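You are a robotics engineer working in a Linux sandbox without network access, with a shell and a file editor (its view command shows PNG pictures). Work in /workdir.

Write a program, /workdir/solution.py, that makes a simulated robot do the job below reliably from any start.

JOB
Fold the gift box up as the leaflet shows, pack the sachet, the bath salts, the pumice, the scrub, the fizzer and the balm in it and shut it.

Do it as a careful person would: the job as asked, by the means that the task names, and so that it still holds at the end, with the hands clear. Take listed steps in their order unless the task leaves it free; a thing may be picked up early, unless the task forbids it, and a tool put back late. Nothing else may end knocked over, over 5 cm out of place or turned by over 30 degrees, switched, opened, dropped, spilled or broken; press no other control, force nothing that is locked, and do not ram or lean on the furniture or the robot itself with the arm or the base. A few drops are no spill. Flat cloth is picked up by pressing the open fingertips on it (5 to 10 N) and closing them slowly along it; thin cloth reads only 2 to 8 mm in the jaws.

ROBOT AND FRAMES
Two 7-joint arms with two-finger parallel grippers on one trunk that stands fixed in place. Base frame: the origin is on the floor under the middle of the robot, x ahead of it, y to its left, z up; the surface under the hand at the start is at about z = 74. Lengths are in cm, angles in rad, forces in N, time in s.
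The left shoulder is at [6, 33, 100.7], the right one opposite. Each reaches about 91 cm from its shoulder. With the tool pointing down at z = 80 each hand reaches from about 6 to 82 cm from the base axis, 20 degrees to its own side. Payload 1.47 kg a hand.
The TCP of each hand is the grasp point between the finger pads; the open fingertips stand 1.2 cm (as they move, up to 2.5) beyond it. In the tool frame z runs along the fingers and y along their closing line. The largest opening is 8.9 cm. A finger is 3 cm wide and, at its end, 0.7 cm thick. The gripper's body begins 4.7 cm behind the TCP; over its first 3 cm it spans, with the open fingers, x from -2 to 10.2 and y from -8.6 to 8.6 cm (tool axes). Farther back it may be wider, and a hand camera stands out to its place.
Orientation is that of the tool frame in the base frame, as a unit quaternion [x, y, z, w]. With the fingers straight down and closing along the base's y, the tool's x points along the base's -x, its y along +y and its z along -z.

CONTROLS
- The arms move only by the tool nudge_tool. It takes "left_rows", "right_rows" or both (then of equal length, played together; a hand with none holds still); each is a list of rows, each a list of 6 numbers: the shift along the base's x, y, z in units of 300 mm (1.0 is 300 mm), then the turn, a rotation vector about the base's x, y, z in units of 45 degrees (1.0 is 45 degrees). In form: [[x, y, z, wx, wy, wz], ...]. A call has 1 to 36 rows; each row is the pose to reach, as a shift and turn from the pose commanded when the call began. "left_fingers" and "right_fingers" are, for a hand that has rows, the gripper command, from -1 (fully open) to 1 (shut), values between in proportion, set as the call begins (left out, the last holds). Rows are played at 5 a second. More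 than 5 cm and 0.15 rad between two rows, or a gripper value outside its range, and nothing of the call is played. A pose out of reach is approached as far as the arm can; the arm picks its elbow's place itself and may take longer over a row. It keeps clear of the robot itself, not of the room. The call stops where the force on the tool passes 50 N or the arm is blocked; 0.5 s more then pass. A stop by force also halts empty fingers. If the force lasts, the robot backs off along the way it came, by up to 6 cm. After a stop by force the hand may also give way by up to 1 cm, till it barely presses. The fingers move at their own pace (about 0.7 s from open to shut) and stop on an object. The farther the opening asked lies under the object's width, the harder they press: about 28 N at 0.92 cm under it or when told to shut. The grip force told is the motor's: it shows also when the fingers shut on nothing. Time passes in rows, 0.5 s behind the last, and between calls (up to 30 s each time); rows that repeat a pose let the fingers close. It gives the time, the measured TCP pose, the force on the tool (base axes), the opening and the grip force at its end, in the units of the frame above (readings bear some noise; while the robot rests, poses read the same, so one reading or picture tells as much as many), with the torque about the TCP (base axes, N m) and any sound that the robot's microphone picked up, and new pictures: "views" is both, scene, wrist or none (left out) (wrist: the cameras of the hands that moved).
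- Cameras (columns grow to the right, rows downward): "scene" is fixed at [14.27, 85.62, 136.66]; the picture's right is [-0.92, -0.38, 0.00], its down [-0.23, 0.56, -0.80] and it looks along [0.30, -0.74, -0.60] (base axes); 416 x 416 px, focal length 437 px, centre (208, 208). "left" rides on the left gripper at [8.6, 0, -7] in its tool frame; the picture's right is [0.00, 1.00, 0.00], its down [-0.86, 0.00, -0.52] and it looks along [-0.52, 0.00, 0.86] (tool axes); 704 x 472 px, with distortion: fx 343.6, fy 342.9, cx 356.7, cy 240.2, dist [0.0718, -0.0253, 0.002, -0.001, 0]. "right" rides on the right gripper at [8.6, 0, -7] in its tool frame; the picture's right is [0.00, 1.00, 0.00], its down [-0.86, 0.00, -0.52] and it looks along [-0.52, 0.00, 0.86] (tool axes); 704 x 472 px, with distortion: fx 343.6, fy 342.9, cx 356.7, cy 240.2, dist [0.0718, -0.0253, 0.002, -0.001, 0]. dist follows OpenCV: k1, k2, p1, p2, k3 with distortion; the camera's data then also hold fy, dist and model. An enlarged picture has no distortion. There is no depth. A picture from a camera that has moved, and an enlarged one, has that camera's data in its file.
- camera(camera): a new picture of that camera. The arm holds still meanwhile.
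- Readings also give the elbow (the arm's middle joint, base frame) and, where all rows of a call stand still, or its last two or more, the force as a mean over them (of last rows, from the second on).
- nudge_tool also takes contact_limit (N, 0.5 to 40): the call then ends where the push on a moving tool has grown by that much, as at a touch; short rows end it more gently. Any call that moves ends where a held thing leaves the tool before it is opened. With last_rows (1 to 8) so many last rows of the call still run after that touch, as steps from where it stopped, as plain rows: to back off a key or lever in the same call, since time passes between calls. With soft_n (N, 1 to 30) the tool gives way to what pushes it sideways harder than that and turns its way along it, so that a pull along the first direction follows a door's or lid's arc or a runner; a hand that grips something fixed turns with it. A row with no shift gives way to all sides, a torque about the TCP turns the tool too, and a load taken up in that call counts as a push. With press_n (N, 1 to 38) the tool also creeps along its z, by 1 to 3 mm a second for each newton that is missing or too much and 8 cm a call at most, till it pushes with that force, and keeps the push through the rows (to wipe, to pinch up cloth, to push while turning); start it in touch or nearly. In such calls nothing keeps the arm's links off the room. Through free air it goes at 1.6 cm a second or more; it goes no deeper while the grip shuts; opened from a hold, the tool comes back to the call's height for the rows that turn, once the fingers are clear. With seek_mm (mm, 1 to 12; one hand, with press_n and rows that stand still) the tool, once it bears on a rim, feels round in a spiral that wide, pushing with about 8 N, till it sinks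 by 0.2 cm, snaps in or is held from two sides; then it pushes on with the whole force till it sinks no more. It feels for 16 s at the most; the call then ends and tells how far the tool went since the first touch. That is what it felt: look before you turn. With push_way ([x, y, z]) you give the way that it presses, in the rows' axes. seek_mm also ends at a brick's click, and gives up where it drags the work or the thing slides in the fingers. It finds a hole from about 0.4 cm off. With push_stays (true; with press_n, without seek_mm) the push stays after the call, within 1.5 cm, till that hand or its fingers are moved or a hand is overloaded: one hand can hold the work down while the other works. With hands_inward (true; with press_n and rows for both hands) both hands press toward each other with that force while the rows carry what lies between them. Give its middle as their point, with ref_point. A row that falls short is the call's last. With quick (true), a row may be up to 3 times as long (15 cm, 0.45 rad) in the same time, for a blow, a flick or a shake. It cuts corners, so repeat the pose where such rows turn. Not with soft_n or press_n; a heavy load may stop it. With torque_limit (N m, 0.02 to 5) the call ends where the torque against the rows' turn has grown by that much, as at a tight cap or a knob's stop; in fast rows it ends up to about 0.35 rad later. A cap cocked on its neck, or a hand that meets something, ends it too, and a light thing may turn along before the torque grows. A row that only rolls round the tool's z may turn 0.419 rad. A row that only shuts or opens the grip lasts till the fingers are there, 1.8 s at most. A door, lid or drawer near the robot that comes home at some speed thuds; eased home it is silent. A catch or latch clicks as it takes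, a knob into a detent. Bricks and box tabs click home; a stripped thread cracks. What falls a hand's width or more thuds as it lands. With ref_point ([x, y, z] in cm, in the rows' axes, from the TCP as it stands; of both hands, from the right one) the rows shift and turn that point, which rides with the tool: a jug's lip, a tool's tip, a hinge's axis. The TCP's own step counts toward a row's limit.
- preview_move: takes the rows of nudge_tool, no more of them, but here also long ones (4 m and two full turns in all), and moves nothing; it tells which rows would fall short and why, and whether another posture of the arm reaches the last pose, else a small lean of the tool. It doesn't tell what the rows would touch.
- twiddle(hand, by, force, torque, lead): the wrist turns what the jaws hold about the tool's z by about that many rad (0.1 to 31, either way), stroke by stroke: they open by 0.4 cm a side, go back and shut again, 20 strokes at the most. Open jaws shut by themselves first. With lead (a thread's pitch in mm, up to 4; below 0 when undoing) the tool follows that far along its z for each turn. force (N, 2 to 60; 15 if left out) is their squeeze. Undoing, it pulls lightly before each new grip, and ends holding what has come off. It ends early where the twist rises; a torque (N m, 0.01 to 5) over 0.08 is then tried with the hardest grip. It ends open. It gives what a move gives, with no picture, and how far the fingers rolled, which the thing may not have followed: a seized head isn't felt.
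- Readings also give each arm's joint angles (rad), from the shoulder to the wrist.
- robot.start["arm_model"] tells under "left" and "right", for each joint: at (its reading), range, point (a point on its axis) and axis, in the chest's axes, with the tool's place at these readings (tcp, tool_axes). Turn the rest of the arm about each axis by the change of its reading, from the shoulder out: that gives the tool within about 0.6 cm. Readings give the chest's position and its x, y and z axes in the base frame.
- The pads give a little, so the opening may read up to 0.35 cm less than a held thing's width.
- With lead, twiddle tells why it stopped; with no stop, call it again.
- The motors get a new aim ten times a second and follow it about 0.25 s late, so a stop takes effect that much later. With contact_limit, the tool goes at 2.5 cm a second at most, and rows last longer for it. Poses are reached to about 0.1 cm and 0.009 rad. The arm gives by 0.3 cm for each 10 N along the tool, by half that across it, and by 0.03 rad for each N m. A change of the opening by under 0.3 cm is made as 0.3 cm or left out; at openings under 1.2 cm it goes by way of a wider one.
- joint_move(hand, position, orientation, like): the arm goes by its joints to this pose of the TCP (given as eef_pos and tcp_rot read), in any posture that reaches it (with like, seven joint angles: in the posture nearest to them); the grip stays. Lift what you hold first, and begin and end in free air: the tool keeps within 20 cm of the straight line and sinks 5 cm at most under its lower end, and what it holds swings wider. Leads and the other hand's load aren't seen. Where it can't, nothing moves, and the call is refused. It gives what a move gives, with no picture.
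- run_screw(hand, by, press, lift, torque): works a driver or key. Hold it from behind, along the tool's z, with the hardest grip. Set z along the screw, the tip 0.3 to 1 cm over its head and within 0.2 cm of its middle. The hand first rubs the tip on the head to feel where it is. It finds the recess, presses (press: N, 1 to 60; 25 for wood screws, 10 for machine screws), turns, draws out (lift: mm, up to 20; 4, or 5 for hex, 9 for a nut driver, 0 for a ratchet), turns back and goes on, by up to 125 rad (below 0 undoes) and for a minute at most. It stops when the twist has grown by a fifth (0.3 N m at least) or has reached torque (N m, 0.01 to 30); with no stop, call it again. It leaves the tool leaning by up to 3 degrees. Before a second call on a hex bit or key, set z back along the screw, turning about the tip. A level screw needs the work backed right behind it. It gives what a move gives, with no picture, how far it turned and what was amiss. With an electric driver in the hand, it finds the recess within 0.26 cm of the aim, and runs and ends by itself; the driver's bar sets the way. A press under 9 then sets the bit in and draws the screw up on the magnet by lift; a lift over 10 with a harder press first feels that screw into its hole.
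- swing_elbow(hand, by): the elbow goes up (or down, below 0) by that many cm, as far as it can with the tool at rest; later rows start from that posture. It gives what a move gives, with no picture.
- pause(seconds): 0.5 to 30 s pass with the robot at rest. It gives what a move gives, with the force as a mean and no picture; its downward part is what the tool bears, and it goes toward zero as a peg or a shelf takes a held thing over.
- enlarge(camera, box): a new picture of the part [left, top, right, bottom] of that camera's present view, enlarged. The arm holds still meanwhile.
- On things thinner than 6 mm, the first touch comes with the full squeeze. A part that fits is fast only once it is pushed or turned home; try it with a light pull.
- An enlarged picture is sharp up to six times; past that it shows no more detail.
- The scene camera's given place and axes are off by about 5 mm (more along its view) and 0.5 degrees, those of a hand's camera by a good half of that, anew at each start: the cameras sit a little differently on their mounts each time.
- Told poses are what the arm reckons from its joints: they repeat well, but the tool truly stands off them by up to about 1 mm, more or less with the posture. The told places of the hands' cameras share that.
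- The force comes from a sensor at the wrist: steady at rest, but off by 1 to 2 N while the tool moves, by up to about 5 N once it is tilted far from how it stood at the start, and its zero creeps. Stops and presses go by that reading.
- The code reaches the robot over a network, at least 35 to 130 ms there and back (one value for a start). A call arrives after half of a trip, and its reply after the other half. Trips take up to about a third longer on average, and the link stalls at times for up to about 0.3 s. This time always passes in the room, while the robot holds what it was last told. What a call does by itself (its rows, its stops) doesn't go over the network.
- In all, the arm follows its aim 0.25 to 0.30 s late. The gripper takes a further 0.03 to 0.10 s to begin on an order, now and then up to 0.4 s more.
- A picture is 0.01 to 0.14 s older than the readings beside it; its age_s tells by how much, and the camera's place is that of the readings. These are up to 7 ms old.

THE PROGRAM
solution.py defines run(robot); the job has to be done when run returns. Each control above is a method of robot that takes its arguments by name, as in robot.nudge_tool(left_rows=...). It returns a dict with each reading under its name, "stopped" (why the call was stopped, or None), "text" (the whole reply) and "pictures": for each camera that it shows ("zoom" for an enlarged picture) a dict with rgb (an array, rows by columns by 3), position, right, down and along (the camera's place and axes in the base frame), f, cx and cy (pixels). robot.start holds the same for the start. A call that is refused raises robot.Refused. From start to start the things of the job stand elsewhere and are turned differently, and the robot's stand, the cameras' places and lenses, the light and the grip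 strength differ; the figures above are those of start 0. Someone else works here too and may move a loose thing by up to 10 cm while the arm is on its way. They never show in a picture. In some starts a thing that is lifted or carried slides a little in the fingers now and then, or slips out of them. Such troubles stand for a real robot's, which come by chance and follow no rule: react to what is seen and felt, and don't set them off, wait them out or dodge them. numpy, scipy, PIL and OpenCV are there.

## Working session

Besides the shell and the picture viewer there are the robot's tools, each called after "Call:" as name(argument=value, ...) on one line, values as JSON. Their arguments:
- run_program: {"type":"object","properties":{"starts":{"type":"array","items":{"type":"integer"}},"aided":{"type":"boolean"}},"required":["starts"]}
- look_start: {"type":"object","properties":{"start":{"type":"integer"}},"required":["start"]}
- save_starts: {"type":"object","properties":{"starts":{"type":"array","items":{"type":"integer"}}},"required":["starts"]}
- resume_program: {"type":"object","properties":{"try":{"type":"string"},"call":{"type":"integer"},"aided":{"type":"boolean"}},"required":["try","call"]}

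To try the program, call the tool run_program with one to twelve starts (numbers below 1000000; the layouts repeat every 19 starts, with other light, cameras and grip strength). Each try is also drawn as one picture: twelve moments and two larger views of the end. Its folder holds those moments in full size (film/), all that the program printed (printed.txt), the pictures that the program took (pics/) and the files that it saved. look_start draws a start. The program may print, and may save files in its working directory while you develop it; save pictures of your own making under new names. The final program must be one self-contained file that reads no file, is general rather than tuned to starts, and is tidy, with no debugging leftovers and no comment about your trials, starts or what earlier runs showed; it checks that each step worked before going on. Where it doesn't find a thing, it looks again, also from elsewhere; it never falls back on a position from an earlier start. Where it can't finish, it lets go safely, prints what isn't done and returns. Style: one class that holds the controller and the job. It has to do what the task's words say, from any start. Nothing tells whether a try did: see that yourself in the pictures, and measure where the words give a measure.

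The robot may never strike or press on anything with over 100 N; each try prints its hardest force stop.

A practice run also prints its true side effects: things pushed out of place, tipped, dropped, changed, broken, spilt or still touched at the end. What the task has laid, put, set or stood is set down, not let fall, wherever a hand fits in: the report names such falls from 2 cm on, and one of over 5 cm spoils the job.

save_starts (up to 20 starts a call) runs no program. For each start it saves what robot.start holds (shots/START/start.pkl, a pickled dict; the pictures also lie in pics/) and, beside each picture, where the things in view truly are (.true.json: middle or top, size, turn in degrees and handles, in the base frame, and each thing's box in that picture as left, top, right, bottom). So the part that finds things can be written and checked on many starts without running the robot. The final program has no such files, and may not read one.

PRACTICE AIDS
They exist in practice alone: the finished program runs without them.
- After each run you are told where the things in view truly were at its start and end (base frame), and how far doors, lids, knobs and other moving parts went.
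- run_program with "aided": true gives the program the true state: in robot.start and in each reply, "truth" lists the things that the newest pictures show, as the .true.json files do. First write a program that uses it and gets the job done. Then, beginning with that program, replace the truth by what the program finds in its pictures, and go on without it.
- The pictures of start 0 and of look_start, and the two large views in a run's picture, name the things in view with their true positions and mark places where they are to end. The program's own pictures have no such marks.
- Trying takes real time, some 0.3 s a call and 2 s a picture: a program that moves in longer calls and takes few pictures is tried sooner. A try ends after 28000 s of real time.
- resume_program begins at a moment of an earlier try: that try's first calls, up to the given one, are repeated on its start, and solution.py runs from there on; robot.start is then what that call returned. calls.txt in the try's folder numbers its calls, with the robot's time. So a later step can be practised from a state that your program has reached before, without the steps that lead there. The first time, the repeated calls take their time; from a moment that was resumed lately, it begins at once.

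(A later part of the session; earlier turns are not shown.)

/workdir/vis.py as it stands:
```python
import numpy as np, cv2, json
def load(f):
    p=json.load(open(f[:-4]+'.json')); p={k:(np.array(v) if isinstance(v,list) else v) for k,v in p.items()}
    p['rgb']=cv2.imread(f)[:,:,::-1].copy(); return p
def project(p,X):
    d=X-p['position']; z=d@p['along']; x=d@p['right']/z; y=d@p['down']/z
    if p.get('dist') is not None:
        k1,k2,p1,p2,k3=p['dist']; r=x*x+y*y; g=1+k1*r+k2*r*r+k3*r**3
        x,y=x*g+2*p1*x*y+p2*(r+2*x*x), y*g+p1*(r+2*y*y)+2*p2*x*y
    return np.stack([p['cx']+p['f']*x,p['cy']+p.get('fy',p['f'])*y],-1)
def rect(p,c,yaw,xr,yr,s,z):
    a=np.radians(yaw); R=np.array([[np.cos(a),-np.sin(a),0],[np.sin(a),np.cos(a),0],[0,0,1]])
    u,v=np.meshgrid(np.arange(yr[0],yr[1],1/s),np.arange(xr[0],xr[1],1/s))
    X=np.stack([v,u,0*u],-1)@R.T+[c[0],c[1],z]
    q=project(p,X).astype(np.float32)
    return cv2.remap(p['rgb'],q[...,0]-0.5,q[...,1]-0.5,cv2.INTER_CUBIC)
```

```bash
cd /workdir && cat src/f_job.py src/dev.py build.py lg.sh ed.py
```

```text
    # The job

    def let_go(self):
        """Open both hands a little, draw them back along their fingers and lift them clear."""
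        for hand in SHOULDER:
            self.sync(hand)
            self.jaws(hand, min(self.reading[hand + '_opening'] + 1.5, OPEN))
            self.shift(hand, -4 * self.aim[hand][1][:, 2])
            self.lift_off(hand)

    def ensure(self, what, done, action, *arguments, tries=3):
        """Repeat a step until the box shows that it has worked."""
        for _ in range(tries):
            if done():
                return
            try:
                action(*arguments)
            except RuntimeError as trouble:
                print(f'{what}: {trouble}')
                self.let_go()
                self.inspect()
        if not done():
            raise TimeoutError(what)

    def bent(self, name, angle):
        return lambda: self.box[name] > angle

    def prepare(self):
        self.survey()
        goal = self.spot(16, 18, 22, 35)
        self.ensure('laying the blank square', lambda: not self.misplaced(goal), self.lay_blank, goal)
        self.calibrate()

    def fold_sides(self):
        for k, side in SIDE.items():
            self.ensure(f'the {side} wall', self.bent(side + ' wall', 70), self.fold_wall, k)

    def fold_ears(self):
        for end, k in (('back', FAR), ('back', NEAR), ('front', NEAR), ('front', FAR)):
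            ear = f'{SIDE[k]} {end} ear'
            self.ensure('the ' + ear, self.bent(ear, 68), self.fold_ear, k, end)
        for k in (FAR, NEAR):
            self.seat_ear(k)

    def fold_front(self):
        self.ensure('the front wall', lambda: self.box['front wall'] > 80 and self.box['wall top'] + self.box['inner wall'] > 160,
                    self.roll_front)
        self.lift_off('left')
        self.park('left')

    def fold_back(self):
        self.ensure('lifting the flap', lambda: self.box['flap'] > 13 or self.lid_is_up(), self.lift_flap)
        self.ensure('the back wall', self.bent('back wall', 28), self.raise_back)
        goal = self.spot(11, 16, 13, 20)
        self.ensure('moving the box within reach', lambda: not self.misplaced(goal), self.slide_box, goal)

    def fold_lid(self):
        for k in (FAR, NEAR):
            wing = SIDE[k] + ' wing'
            self.ensure('the ' + wing, self.bent(wing, 66), self.twist_wing, k)
            self.ensure('the ' + wing, self.bent(wing, 91), self.crease_wing, k)
        self.ensure('the flap', self.bent('flap', 42), self.twist_flap)
        self.release_front()

    STAGES = ('prepare', 'fold_sides', 'fold_ears', 'fold_front', 'fold_back', 'fold_lid')


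import pickle, time, traceback, base64, zlib, os
np.set_printoptions(precision=2, suppress=True, linewidth=200)
NAMES = {n: 'gift box ' + n.replace('near wall', 'left side').replace('far wall', 'right side').replace('near', 'left').replace('far', 'right').replace('wing', 'lid wing').replace('flap', 'lid flap') for n in PANELS if n != 'base'}
SHORT = {n: ''.join(w[0] for w in n.split()) + {'flap': 'l', 'near wing': 'g', 'far wing': 'g', 'front wall': 'r'}.get(n, '') for n in NAMES}


class Dev(GiftPacker):
    def __init__(self, robot):
        self.truth = {}; self.n = 0; self.logf = open('log.txt', 'w'); self.looks = 0
        for t in robot.start.get('truth') or []: self.truth[t['name']] = t
        super().__init__(robot)

    def log(self, *a):
        print(f'{self.n} t{self.reading["time_s"]:.0f}', *a, file=self.logf, flush=True)

    def call(self, control, **a):
        r = super().call(control, **a); self.n += 1
        for t in r.get('truth') or []: self.truth[t['name']] = t
        if r.get('stopped'): self.log('STOP', r['stopped'][:110])
        if r.get('heard'): self.log('HEARD', r['heard'])
        if control != 'camera':
            for h in SHOULDER:
                if h + '_rows' in a or a.get('hand') == h or (control == 'pause' and abs(self.force(h)).max() > 1.5):
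                    self.log('   .', sys._getframe(2).f_code.co_name, h[0], self.where(h), self.force(h).round(1), self.reading[h + '_opening'], np.round(self.reading[h + '_joint angles'], 1), *([np.round(self.reading['right_elbow'][1])] if h == 'right' else []))
        return r

    def fell_short(self, hand):
        self.log('SHORT', hand, round(self.gap(hand), 2), self.reading[hand + '_joint angles'])
        super().fell_short(hand)

    def report(self, tag):
        g = self.truth.get('gift box'); b = self.box
        s = f"{tag} {b['x']:.2f} {b['y']:.2f} {b['yaw']:.1f}"
        if g: s += f" e({b['x'] - g['centre'][0]:.1f} {b['y'] - g['centre'][1]:.1f} {b['yaw'] - g['yaw']:.1f})"
        for n, tn in NAMES.items():
            t = self.truth.get(tn, {}).get('now')
            if abs(b[n]) > 2 or abs(t or 0) > 2:
                s += f" {SHORT[n]}{b[n]:.0f}" + (f"/{t:.0f}" if t is not None and abs(t - b[n]) > 2 else '')
        self.log(s)

    def look(self, *hands, guesses=({},)):
        before = dict(self.box)
        super().look(*hands, guesses=guesses)
        found, shown, pictures, fits = self.seen
        self.report(f"look{self.looks} {''.join(h[0] for h in hands)} {found}/{shown}")
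        pickle.dump(dict(before=before, after=self.box, guesses=guesses, truth=self.truth,
                         pictures=[{**{k: v for k, v in p.items() if k not in ('green', 'contrast', 'rgb')}} for p in pictures], n=self.n), open(f'look{self.looks:03d}.pkl', 'wb'))
        self.looks += 1

    def map_table(self, pictures):
        super().map_table(pictures); self.report('survey')
        cv2.imwrite('free.png', self.free[::-1, ::-1] * 255)

    def spot(self, *a):
        g = super().spot(*a); self.log('spot', g); return g

    def calibrate(self):
        super().calibrate(); self.report('calibrated'); self.log([round(self.box[h, i], 2) for h in SHOULDER for i in range(6)])

    def ensure(self, what, *a, **k):
        self.log('==', what); pickle.dump(self.snapshot(), open(f'state{self.n:04d}.pkl', 'wb'))
        return super().ensure(what, *a, **k)

    def snapshot(self):
        return {k: getattr(self, k) for k in ('box', 'busy', 'aim', 'free', 'n', 'truth', 'clicks', 'packed') if hasattr(self, k)}


import sys
def run(robot):
    job = Dev(robot)
    if RESUME: job.__dict__.update(pickle.loads(zlib.decompress(base64.b64decode(RESUME))))
    try:
        for stage in job.STAGES[FIRST:LAST]:
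            getattr(job, stage)()
        print('done', job.n, job.reading['time_s'])
    except Exception:
        tb = traceback.extract_tb(sys.exc_info()[2]); m = ' > '.join(f.name for f in tb) + ' ' + repr(sys.exc_info()[1])[:200]; print(m); job.log(m)
import sys,base64,zlib,glob
# build.py [first last [run state]]
a=sys.argv[1:]
parts=[open(f).read() for f in sorted(glob.glob('src/[a-f]_*.py'))]
first=int(a[0]) if a else 0; last=int(a[1]) if len(a)>1 else 99
res=''
if len(a)>2:
    d=glob.glob(f'runs/{int(a[2]):03d}_*')[0]
    res=base64.b64encode(zlib.compress(open(f'{d}/state{int(a[3]):04d}.pkl','rb').read())).decode()
open('solution.py','w').write(''.join(parts)+open('src/dev.py').read()+f'FIRST,LAST={first},{last}\nRESUME={res!r}\n')
compile(open('solution.py').read(),'s','exec')
#!/bin/bash
# lg.sh run [all] : show a run's log without (or with) the move lines
for d in $(ls -d runs/$(printf %03d $1)_*); do echo "## $d"; if [ -z "$2" ]; then grep -v '    \.' $d/log.txt; else awk -v a=$2 -v b=${3:-9999} '$1>=a && $1<=b' $d/log.txt; fi | sed -E 's/\[ +/[/g; s/ +/ /g' | cut -c1-190; done
import re,glob
def sub(old,new,count=1):
    hits=[f for f in sorted(glob.glob('src/*.py')) if old in open(f).read()]
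    assert len(hits)==1,(old[:60],hits)
    s=open(hits[0]).read(); assert count==0 or s.count(old)==count,(old[:60],s.count(old))
    open(hits[0],'w').write(s.replace(old,new))
def method(text):
    "replace methods of the same name (not in dev.py)"
    for block in re.split(r'\n(?=    def |    @static)',text.strip('\n')):
        name=re.search(r'def (\w+)\(',block).group(1)
        for f in sorted(glob.glob('src/[a-f]_*.py')):
            s=open(f).read(); m=re.search(r'^    def '+name+r'\(.*?(?=^\n    [^ ]|\Z)',s,re.S|re.M)
            if m:
                open(f,'w').write(s[:m.start()]+block.rstrip('\n')+'\n'+s[m.end():]); last=name; break
        else:
            for f in sorted(glob.glob('src/[a-f]_*.py')):
                s=open(f).read(); m=re.search(r'^    def '+last+r'\(.*?(?=^\n    [^ ]|\Z)',s,re.S|re.M)
                if m: open(f,'w').write(s[:m.end()].rstrip('\n')+'\n\n'+block.rstrip('\n')+'\n'+s[m.end():]); last=name; break
def drop(name):
    for f in sorted(glob.glob('src/[a-f]_*.py')):
        s=open(f).read(); m=re.search(r'^    def '+name+r'\(.*?(?=^\n    [^ ]|\Z)\n?',s,re.S|re.M)
        if m: open(f,'w').write(s[:m.start()]+s[m.end():]); return
    raise KeyError(name)
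```

```bash
cd /workdir && cat src/c_see.py; cat vt.py
```

```text
    # The card as the cameras see it

    def frames(self, state):
        """For each panel, the rotation and shift that take it from the flat blank to the base frame."""
        frames = {}
        for name, (parent, point, (u, v), _) in PANELS.items():
            if parent is None:
                frames[name] = yawed(state['yaw']), vec(state['x'], state['y'], TABLE)
            else:
                (rot, shift), fold = frames[parent], turn((v, -u, 0), state[name])
                pivot = vec(*point, CARD / 2)
                frames[name] = rot @ fold, shift + rot @ (pivot - fold @ pivot)
        return frames

    @staticmethod
    def eye(picture, state):
        """Place and axes of a picture's camera, corrected for how it sits on its mount."""
        axes = np.column_stack([picture['right'], picture['down'], picture['along']])
        error = vec(*(state.get((picture['camera'], i), 0) for i in range(6)))
        return picture['position'] + axes @ error[:3], axes @ turn(error[3:], 1)

    def project(self, picture, state, points):
        """Base-frame points as directions (x / z, y / z) from the camera."""
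        place, axes = self.eye(picture, state)
        seen = (points - place) @ axes
        return seen[..., :2] / np.maximum(seen[..., 2:], 1e-3)

    @staticmethod
    def sample(picture, image, rays):
        """The image's values in a two-dimensional array of directions; nan outside the picture."""
        x, y = np.moveaxis(np.clip(rays, -1.4, 1.4), -1, 0)
        k1, k2, p1, p2, k3 = picture.get('dist', np.zeros(5))
        r = x * x + y * y
        gain = 1 + r * (k1 + r * (k2 + r * k3))
        u = picture['cx'] + picture['f'] * (x * gain + 2 * p1 * x * y + p2 * (r + 2 * x * x))
        v = picture['cy'] + picture.get('fy', picture['f']) * (y * gain + p1 * (r + 2 * y * y) + 2 * p2 * x * y)
        return cv2.remap(image, np.float32(u - 0.5), np.float32(v - 0.5), cv2.INTER_LINEAR,
                         borderValue=(math.nan,) * 3)

    @staticmethod
    def prepared(picture, camera):
        rgb = cv2.GaussianBlur(np.float32(picture['rgb']), (0, 0), 0.8)
        red, green, blue = cv2.split(rgb)
        picture = {key: np.asarray(value) for key, value in picture.items() if value is not None}
        picture.update(camera=camera, rgb=rgb, contrast=green - red,
                       green=np.minimum(green - red, 2 * (green - blue) + 4) / (green + red + 12))
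        return picture

    def first_hit(self, picture, state, frames, rays):
        """Depth of the card along each direction, and whether a green face is met there, not a cut edge."""
        place, axes = self.eye(picture, state)
        ways = np.column_stack([rays, np.ones(len(rays))]) @ axes.T
        depth, face = np.full(len(rays), np.inf), np.zeros(len(rays), bool)
        for name, (rot, shift) in frames.items():
            normals, limits = self.bounds[name]
            rate = ways @ (rot @ normals.T)
            room = limits - normals @ (rot.T @ (place - shift))
            crossing = room / np.where(abs(rate) < 1e-9, 1e-9, rate)
            entry = np.where(rate < 0, crossing, -np.inf)
            first = entry.max(1)
            hit = (first < np.where(rate < 0, np.inf, crossing).min(1)) & (first > 0) & (first < depth)
            depth[hit], face[hit] = first[hit], ~self.cut[name][entry.argmax(1)[hit]]
        return depth, face

    def rims(self, frames, picked=slice(None), ahead=0.0):
        """Base-frame points on the panels' outlines."""
        index = self.rim_panel[picked]
        rots, shifts = (np.array(part)[index] for part in zip(*frames.values()))
        return np.einsum('nij,nj->ni', rots, self.rim[picked] + ahead * self.rim_way[picked]) + shifts

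    def match(self, picture, state, radius):
        """Find the borders of green that the model predicts, each within `radius` pixels along its normal.

        Gives the outline points in view, their normals, where the borders were seen, and which were found.
        """
        frames, pixel = self.frames(state), 1 / picture['f']
        place, axes = self.eye(picture, state)
        points = self.rims(frames)
        rays = self.project(picture, state, points)
        normals = (self.project(picture, state, self.rims(frames, ahead=0.1)) - rays)[:, ::-1] * (1, -1)
        normals /= np.linalg.norm(normals, axis=1, keepdims=True) + 1e-12
        picked = np.flatnonzero(np.isfinite(self.sample(picture, picture['green'], rays[None])[0]))
        points, rays, normals = points[picked], rays[picked], normals[picked]
        depth = (points - place) @ axes[:, 2]
        (_, ahead), (_, behind), (front, just_ahead), (rear, just_behind) = (
            self.first_hit(picture, state, frames, rays + normals * pixel * step) for step in (2, -2, 0.2, -0.2))
        shown = (ahead != behind) & (ahead == just_ahead) & (behind == just_behind)
        shown &= abs(np.minimum(front, rear) - depth) < 0.4
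        picked, rays, normals = picked[shown], rays[shown], (normals * np.where(ahead, 1, -1)[:, None])[shown]
        if not len(picked):
            return picked, normals, rays, np.zeros(0, bool)
        steps = np.arange(-radius - 2, radius + 2.1, 0.5)
        grid = rays[:, None] + normals[:, None] * steps[:, None] * pixel
        green, contrast = (np.nan_to_num(self.sample(picture, picture[key], grid), nan=0.07)
                           for key in ('green', 'contrast'))
        inner, outer = green[:, 8:], green[:, :-8]
        slope = (contrast[:, 5:-3] - contrast[:, 3:-5]).clip(0)
        slope *= (inner > 0.1) & (outer < 0.45 * inner)
        best = (slope * np.exp(-(steps[4:-4] / radius) ** 2)).argmax(1)
        weight = slope ** 3 * (abs(np.arange(slope.shape[1]) - best[:, None]) <= 3)
        offset = weight @ steps[4:-4] / (weight.sum(1) + 1e-9)
        return picked, normals, rays + normals * offset[:, None] * pixel, slope.max(1) > 2.5

    def fit(self, pictures, state, spreads, radii=(12, 8, 5, 3, 3)):
        """Refine the state's entries named in `spreads` (how far each may be off) against the pictures."""
        state, keys = dict(state), list(spreads)
        spread, guess = vec(*spreads.values()), vec(*(state.setdefault(key, 0.0) for key in keys))
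        for radius in radii:
            found = [[part[hit] for part in parts]
                     for *parts, hit in (self.match(picture, state, radius) for picture in pictures)]

            def misses(values):
                trial = {**state, **dict(zip(keys, values))}
                frames = self.frames(trial)
                return np.concatenate([
                    ((self.project(picture, trial, self.rims(frames, picked)) - seen) * normals).sum(1)
                    * picture['f'] for picture, (picked, normals, seen) in zip(pictures, found)])

            values = vec(*(state[key] for key in keys))
            miss = misses(values)
            slopes = np.column_stack([(misses(values + step) - miss) / 0.01 for step in 0.01 * np.eye(len(keys))])
            change = np.zeros(len(keys))
            for scale in (radius, radius / 2, radius / 3, radius / 4):
                weighted = slopes.T * 0.1 / (1 + ((miss + slopes @ change) / scale) ** 2) ** 2
                change = np.linalg.solve(weighted @ slopes + np.diag(spread ** -2.0),
                                         (guess - values) / spread ** 2 - weighted @ miss)
            state.update(zip(keys, values + change))
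        return state

    def support(self, pictures, state, panels=PANELS):
        """How many of these panels' predicted borders the pictures show, and how many they should."""
        chosen = np.isin(self.rim_panel, [list(PANELS).index(name) for name in panels])
        found = np.concatenate([hit[chosen[picked]]
                                for picked, _, _, hit in (self.match(p, state, 2) for p in pictures)])
        return found.sum(), len(found)

    def search(self, pictures, state, span, step, yaws):
        """The place, within `span` of the state's, where the most of the card falls on green."""
        frames = self.frames({**state, 'x': 0, 'y': 0, 'yaw': 0})
        points = self.rims(frames, np.flatnonzero(self.rim[:, 2] > 0)[::4])
        offsets = np.arange(-span, span + 0.01, step)
        places = vec(*((state['x'] + dx, state['y'] + dy, 0) for dx in offsets for dy in offsets))
        scores = np.zeros((len(yaws), len(places)))
        for picture in pictures:
            votes = cv2.blur(np.float32(np.where(picture['green'] > 0.1, 1, -1)), (5, 5))
            for row, yaw in zip(scores, yaws):
                rays = self.project(picture, state, places[:, None] + points @ yawed(yaw).T)
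                row += np.nan_to_num(self.sample(picture, votes, rays)).mean(1)
        i, j = np.unravel_index(scores.argmax(), scores.shape)
        return {**state, 'x': places[j, 0], 'y': places[j, 1], 'yaw': yaws[i]}

    def build_model(self):
        """Each panel as a convex solid, and points along the outlines of both its faces."""
        self.bounds, self.cut, rim, ways, owners = {}, {}, [], [], []
        for index, (name, (_, _, _, outline)) in enumerate(PANELS.items()):
            corners = vec(*outline)
            creases = [(vec(*point), vec(*way)) for other, (parent, point, way, _) in PANELS.items()
                       if parent and name in (other, parent)]
            normals, limits, cut = [(0, 0, 1), (0, 0, -1)], [CARD, 0], [False, False]
            for a, b in zip(corners, np.roll(corners, -1, 0)):
                length = np.linalg.norm(b - a)
                way = (b - a) / length
                normal = vec(way[1], -way[0])
                normal *= np.sign(normal @ (a - corners.mean(0)))
                crease = any(max(abs((a - point) @ out), abs((b - point) @ out)) < 0.1 for point, out in creases)
                normals.append((*normal, 0))
                limits.append(normal @ a + 0.1 * crease)
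                cut.append(not crease)
                for along in np.arange(0.4, length - 0.3, 0.7):
                    rim += [(*(a + way * along + normal * 0.1 * crease), z) for z in (0, CARD)]
                    ways += [(*way, 0)] * 2
                    owners += [index] * 2
            self.bounds[name], self.cut[name] = (vec(*normals), vec(*limits)), np.array(cut)
        self.rim, self.rim_way, self.rim_panel = vec(*rim), vec(*ways), np.array(owners)

import time,glob,sys,json,pickle
exec(''.join(open(f).read() for f in sorted(glob.glob('src/[a-f]_*.py'))))
exec(open('src/dev.py').read().split('class Dev')[0])
import vis
class R: start=pickle.load(open('shots/0/start.pkl','rb'))
v=GiftPacker(R)
def load(f):
    p=vis.load(f); return v.prepared(p,f.split('_')[-1][:-4])
def flat(x=0,y=0,yaw=0,**k): return {**dict.fromkeys(PANELS,0.0),'x':x,'y':y,'yaw':yaw,**{a.replace('_',' '):b for a,b in k.items()}}
def draw(p,st,radius=2,S=1):
    im=cv2.resize(np.uint8(p['rgb'][:,:,::-1]),None,fx=S,fy=S,interpolation=cv2.INTER_CUBIC)
    picked,n,seen,hit=v.match(p,st,radius)
    if not len(picked): return im
    H,W=p['green'].shape; uv=np.float32(np.dstack(np.meshgrid(np.arange(W),np.arange(H))+(np.zeros((H,W)),)))
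    q=v.sample(p,uv,v.project(p,st,v.rims(v.frames(st),picked))[None])[0]
    for (a,b,_),h in zip(q,hit):
        if np.isfinite(a): cv2.circle(im,(int((a+.5)*S),int((b+.5)*S)),1,(255,255,0) if h else (0,0,255),-1)
    return im
def show(ims,cols=3,S=1):
    H=max(i.shape[0] for i in ims); W=max(i.shape[1] for i in ims)
    ims=[np.pad(i,((0,H-i.shape[0]),(0,W-i.shape[1]),(0,0))) for i in ims]
    while len(ims)%cols: ims.append(ims[0]*0)
    cv2.imwrite('v/a.png',cv2.resize(np.vstack([np.hstack(ims[i:i+cols]) for i in range(0,len(ims),cols)]),None,fx=S,fy=S,interpolation=cv2.INTER_AREA))
def truth(s):
    for f in sorted(glob.glob(f'shots/{s}/pics/*.true.json')):
        d=json.load(open(f))
        for t in (d if isinstance(d,list) else d['things']):
            if t['name']=='gift box': return t['centre'][:2],t['yaw']
def rundir(r): return glob.glob(f'runs/{int(r):03d}_*')[0]
def getlook(r,i):
    d=rundir(r) if not isinstance(r,str) else r; L=pickle.load(open(f'{d}/look{i:03d}.pkl','rb')); P=[]
    for p in L['pictures']:
        for f in sorted(glob.glob(f"{d}/pics/*_{p['camera']}.json"),key=lambda f:abs(int(f.split('/')[-1].split('_')[0])-L['n'])):
            if np.linalg.norm(json.load(open(f))['position']-p['position'])<0.02: P.append(load(f[:-5]+'.png')); break
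    L['P']=P; return L
```

```bash
cd /workdir && ./lg.sh 50 194 232; sed -n '/^def sweep/,$p' ops.py
```

```text
## runs/050_start18
194 t365 look25 r 203/261 43.69 19.95 -0.7 e(-0.0 0.1 0.3) nw92 nfe83 nbe98 fw86 ffe80 fbe88
194 t365 == the front wall
195 t368 . travel r [0. -14.58 11.57] [0.2 -0.1 0.1] 8.88 [-1.3 -0.6 2. 1.9 0.7 1.1 0.3] -14.0
196 t369 . travel r [0.04 -14.59 4.01] [0.1 0.1 0.3] 8.88 [-1.4 -0.7 2.1 2. 0.9 0.9 0.2] -11.0
197 t369 look26 r 68/98 43.72 19.99 -0.8 e(0.0 0.2 0.2) nw92 nfe82 nbe98 fw86 ffe80 fbe88
198 t371 . catch_edge r [0.07 -14.48 -0.15] [0.3 0.2 -0.3] 8.88 [-1.5 -0.8 2.2 1.9 0.9 0.9 0.2] -10.0
199 t372 . catch_edge r [0.03 -14.47 -0.87] [-0. 0.2 0.3] 8.88 [-1.5 -0.8 2.2 1.9 1. 0.9 0.2] -9.0
200 t374 . press r [0.04 -14.51 -0.98] [-1. -0.5 4.7] 8.93 [-1.5 -0.8 2.2 1.9 1. 0.9 0.2] -9.0
201 t376 . press r [0.22 -13.84 -1. ] [-2.4 -9.9 5.4] 8.93 [-1.5 -0.8 2.2 1.9 0.9 0.9 0.2] -9.0
202 t378 . catch_edge r [0.3 -13.59 0.29] [-0.5 -10.8 0.8] 8.93 [-1.5 -0.8 2.2 1.9 0.9 0.9 0.2] -9.0
203 t383 . catch_edge r [0.36 -11.51 3.17] [-1. -10. 7.9] 8.93 [-1.5 -0.8 2.1 1.8 0.9 1. 0.3] -9.0
204 t385 . catch_edge r [0.02 -15.83 6.36] [0.2 0.3 0.3] 8.88 [-1.4 -0.7 2. 2. 0.8 1. 0.2] -12.0
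205 t385 look27 r 60/98 43.86 20.14 -0.6 e(-0.0 0.1 0.4) wt11/15 iw10/5 nw92 nfe82 nbe98 fw86 ffe80 fbe88
206 t386 . travel r [-0.1 -22.21 9.6 ] [0.5 0.6 0.4] 4.2 [-1.3 -0.6 1.9 2.1 0.7 1. 0.2] -15.0
207 t387 . travel r [-0. -22.25 7.98] [0. -0.1 0.2] 4.2 [-1.3 -0.6 1.9 2.1 0.7 1. 0.2] -15.0
208 t393 . roll_front r [0.03 -6.78 5.55] [0.1 0. 4.4] 4.23 [-1.5 -0.9 2.1 1.6 0.8 1.1 0.4] -8.0
209 t395 . roll_front r [0.06 -6.62 4.79] [-2.4 -3.1 8.3] 4.28 [-1.5 -0.9 2.2 1.6 0.8 1.1 0.4] -8.0
210 t396 . roll_front r [0.12 -6.53 3.56] [0.9 0.4 4.1] 4.28 [-1.5 -0.9 2.2 1.6 0.8 1.1 0.4] -8.0
211 t398 . roll_front r [0.12 -6.37 2.77] [0.6 2.1 6.6] 4.4 [-1.5 -0.9 2.2 1.6 0.9 1.1 0.4] -8.0
212 t400 . roll_front r [0.11 -6.42 1.75] [0.7 0.8 7.1] 4.45 [-1.5 -1. 2.2 1.6 0.9 1.1 0.4] -7.0
213 t402 STOP stopped in row 5 (right hand): the held thing left the tool; the commanded pose is now the measured one
213 t402 . roll_front r [0.09 -6.8 1.57] [0.1 -1.9 6. ] 3.25 [-1.5 -0.9 2.2 1.6 0.9 1. 0.4] -7.0
214 t404 . move r [0.09 -6.79 1.55] [-0.2 -1.3 4.9] 3.25 [-1.5 -1. 2.2 1.6 0.9 1.1 0.4] -7.0
215 t406 . roll_front r [0.07 -7.27 1.56] [1.8 1.3 2.8] 2.35 [-1.5 -0.9 2.2 1.6 0.9 1. 0.4] -7.0
216 t408 . roll_front r [0.06 -7.42 1.57] [3.7 6.9 1. ] 2.16 [-1.5 -0.9 2.2 1.7 0.9 1. 0.4] -7.0
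217 t409 . roll_front r [0.01 -7.54 1.57] [3.8 9.8 0.3] 2.04 [-1.5 -0.9 2.2 1.7 0.9 1. 0.4] -8.0
218 t411 . roll_front r [-0.06 -7.91 1.62] [3.6 11.5 0.8] 1.6 [-1.5 -0.9 2.2 1.7 0.9 1. 0.4] -8.0
219 t413 . roll_front r [-0.09 -8.08 1.6 ] [4.5 12.5 0.6] 1.32 [-1.5 -0.9 2.2 1.7 0.9 1. 0.4] -8.0
220 t414 . roll_front r [-0.04 -7.93 1.5 ] [-0.2 0.4 0.2] 3.05 [-1.5 -0.9 2.2 1.7 0.9 1. 0.4] -8.0
221 t416 . roll_front r [-0.01 -7.85 7.51] [-0.2 -0. 0.2] 3.05 [-1.5 -0.9 2.1 1.6 0.8 1.1 0.4] -9.0
222 t418 . jaws r [0.01 -7.85 7.46] [-0.1 0.1 0.1] 0.0 [-1.5 -0.9 2.1 1.6 0.8 1.1 0.4] -9.0
223 t418 . roll_front r [0.02 -7.7 5.58] [0.1 0.1 0.1] 0.0 [-1.5 -0.9 2.1 1.6 0.8 1.1 0.4] -8.0
224 t420 . press r [-0.03 -7.68 5.2 ] [-2.9 -1.8 6.8] 0.0 [-1.5 -0.9 2.1 1.6 0.8 1.1 0.4] -8.0
225 t422 . press r [-0.07 -7.09 4.57] [-4.8 -0.8 14.7] 0.0 [-1.5 -0.9 2.1 1.6 0.9 1.1 0.4] -8.0
226 t423 . roll_front r [-0. -7.7 7.89] [-0.1 0.1 -0. ] 0.0 [-1.5 -0.9 2.1 1.6 0.8 1.2 0.4] -9.0
227 t424 . shift r [-0.02 -7.66 12.58] [-0. 0.4 0.1] 0.0 [-1.5 -0.8 2. 1.6 0.8 1.2 0.4] -10.0
228 t426 . travel r [6.37 -18.72 18.65] [1.2 0.2 0.1] 0.0 [-1.5 -0.6 1.9 1.8 0.7 1.2 0.2] -15.0
229 t427 . travel r [6.38 -18.69 18.62] [0.7 0.5 -0.1] 0.0 [-1.5 -0.6 1.9 1.8 0.7 1.2 0.2] -15.0
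230 t427 look28 r 174/217 43.81 19.79 -1.4 e(-0.1 0.1 -0.4) fwr53 wt65/55 iw49/60 nw91 nfe82/87 nbe98 fw86 ffe80/85 fbe88
231 t430 . travel r [0.02 -22.21 9.54] [0.1 -0.4 0.4] 4.2 [-1.2 -0.6 1.8 2.1 0.7 1. 0.2] -15.0
232 t431 . travel r [0.06 -22.21 7.92] [-0.2 0.3 0.4] 4.2 [-1.3 -0.6 1.9 2.1 0.7 1. 0.2] -14.0
```

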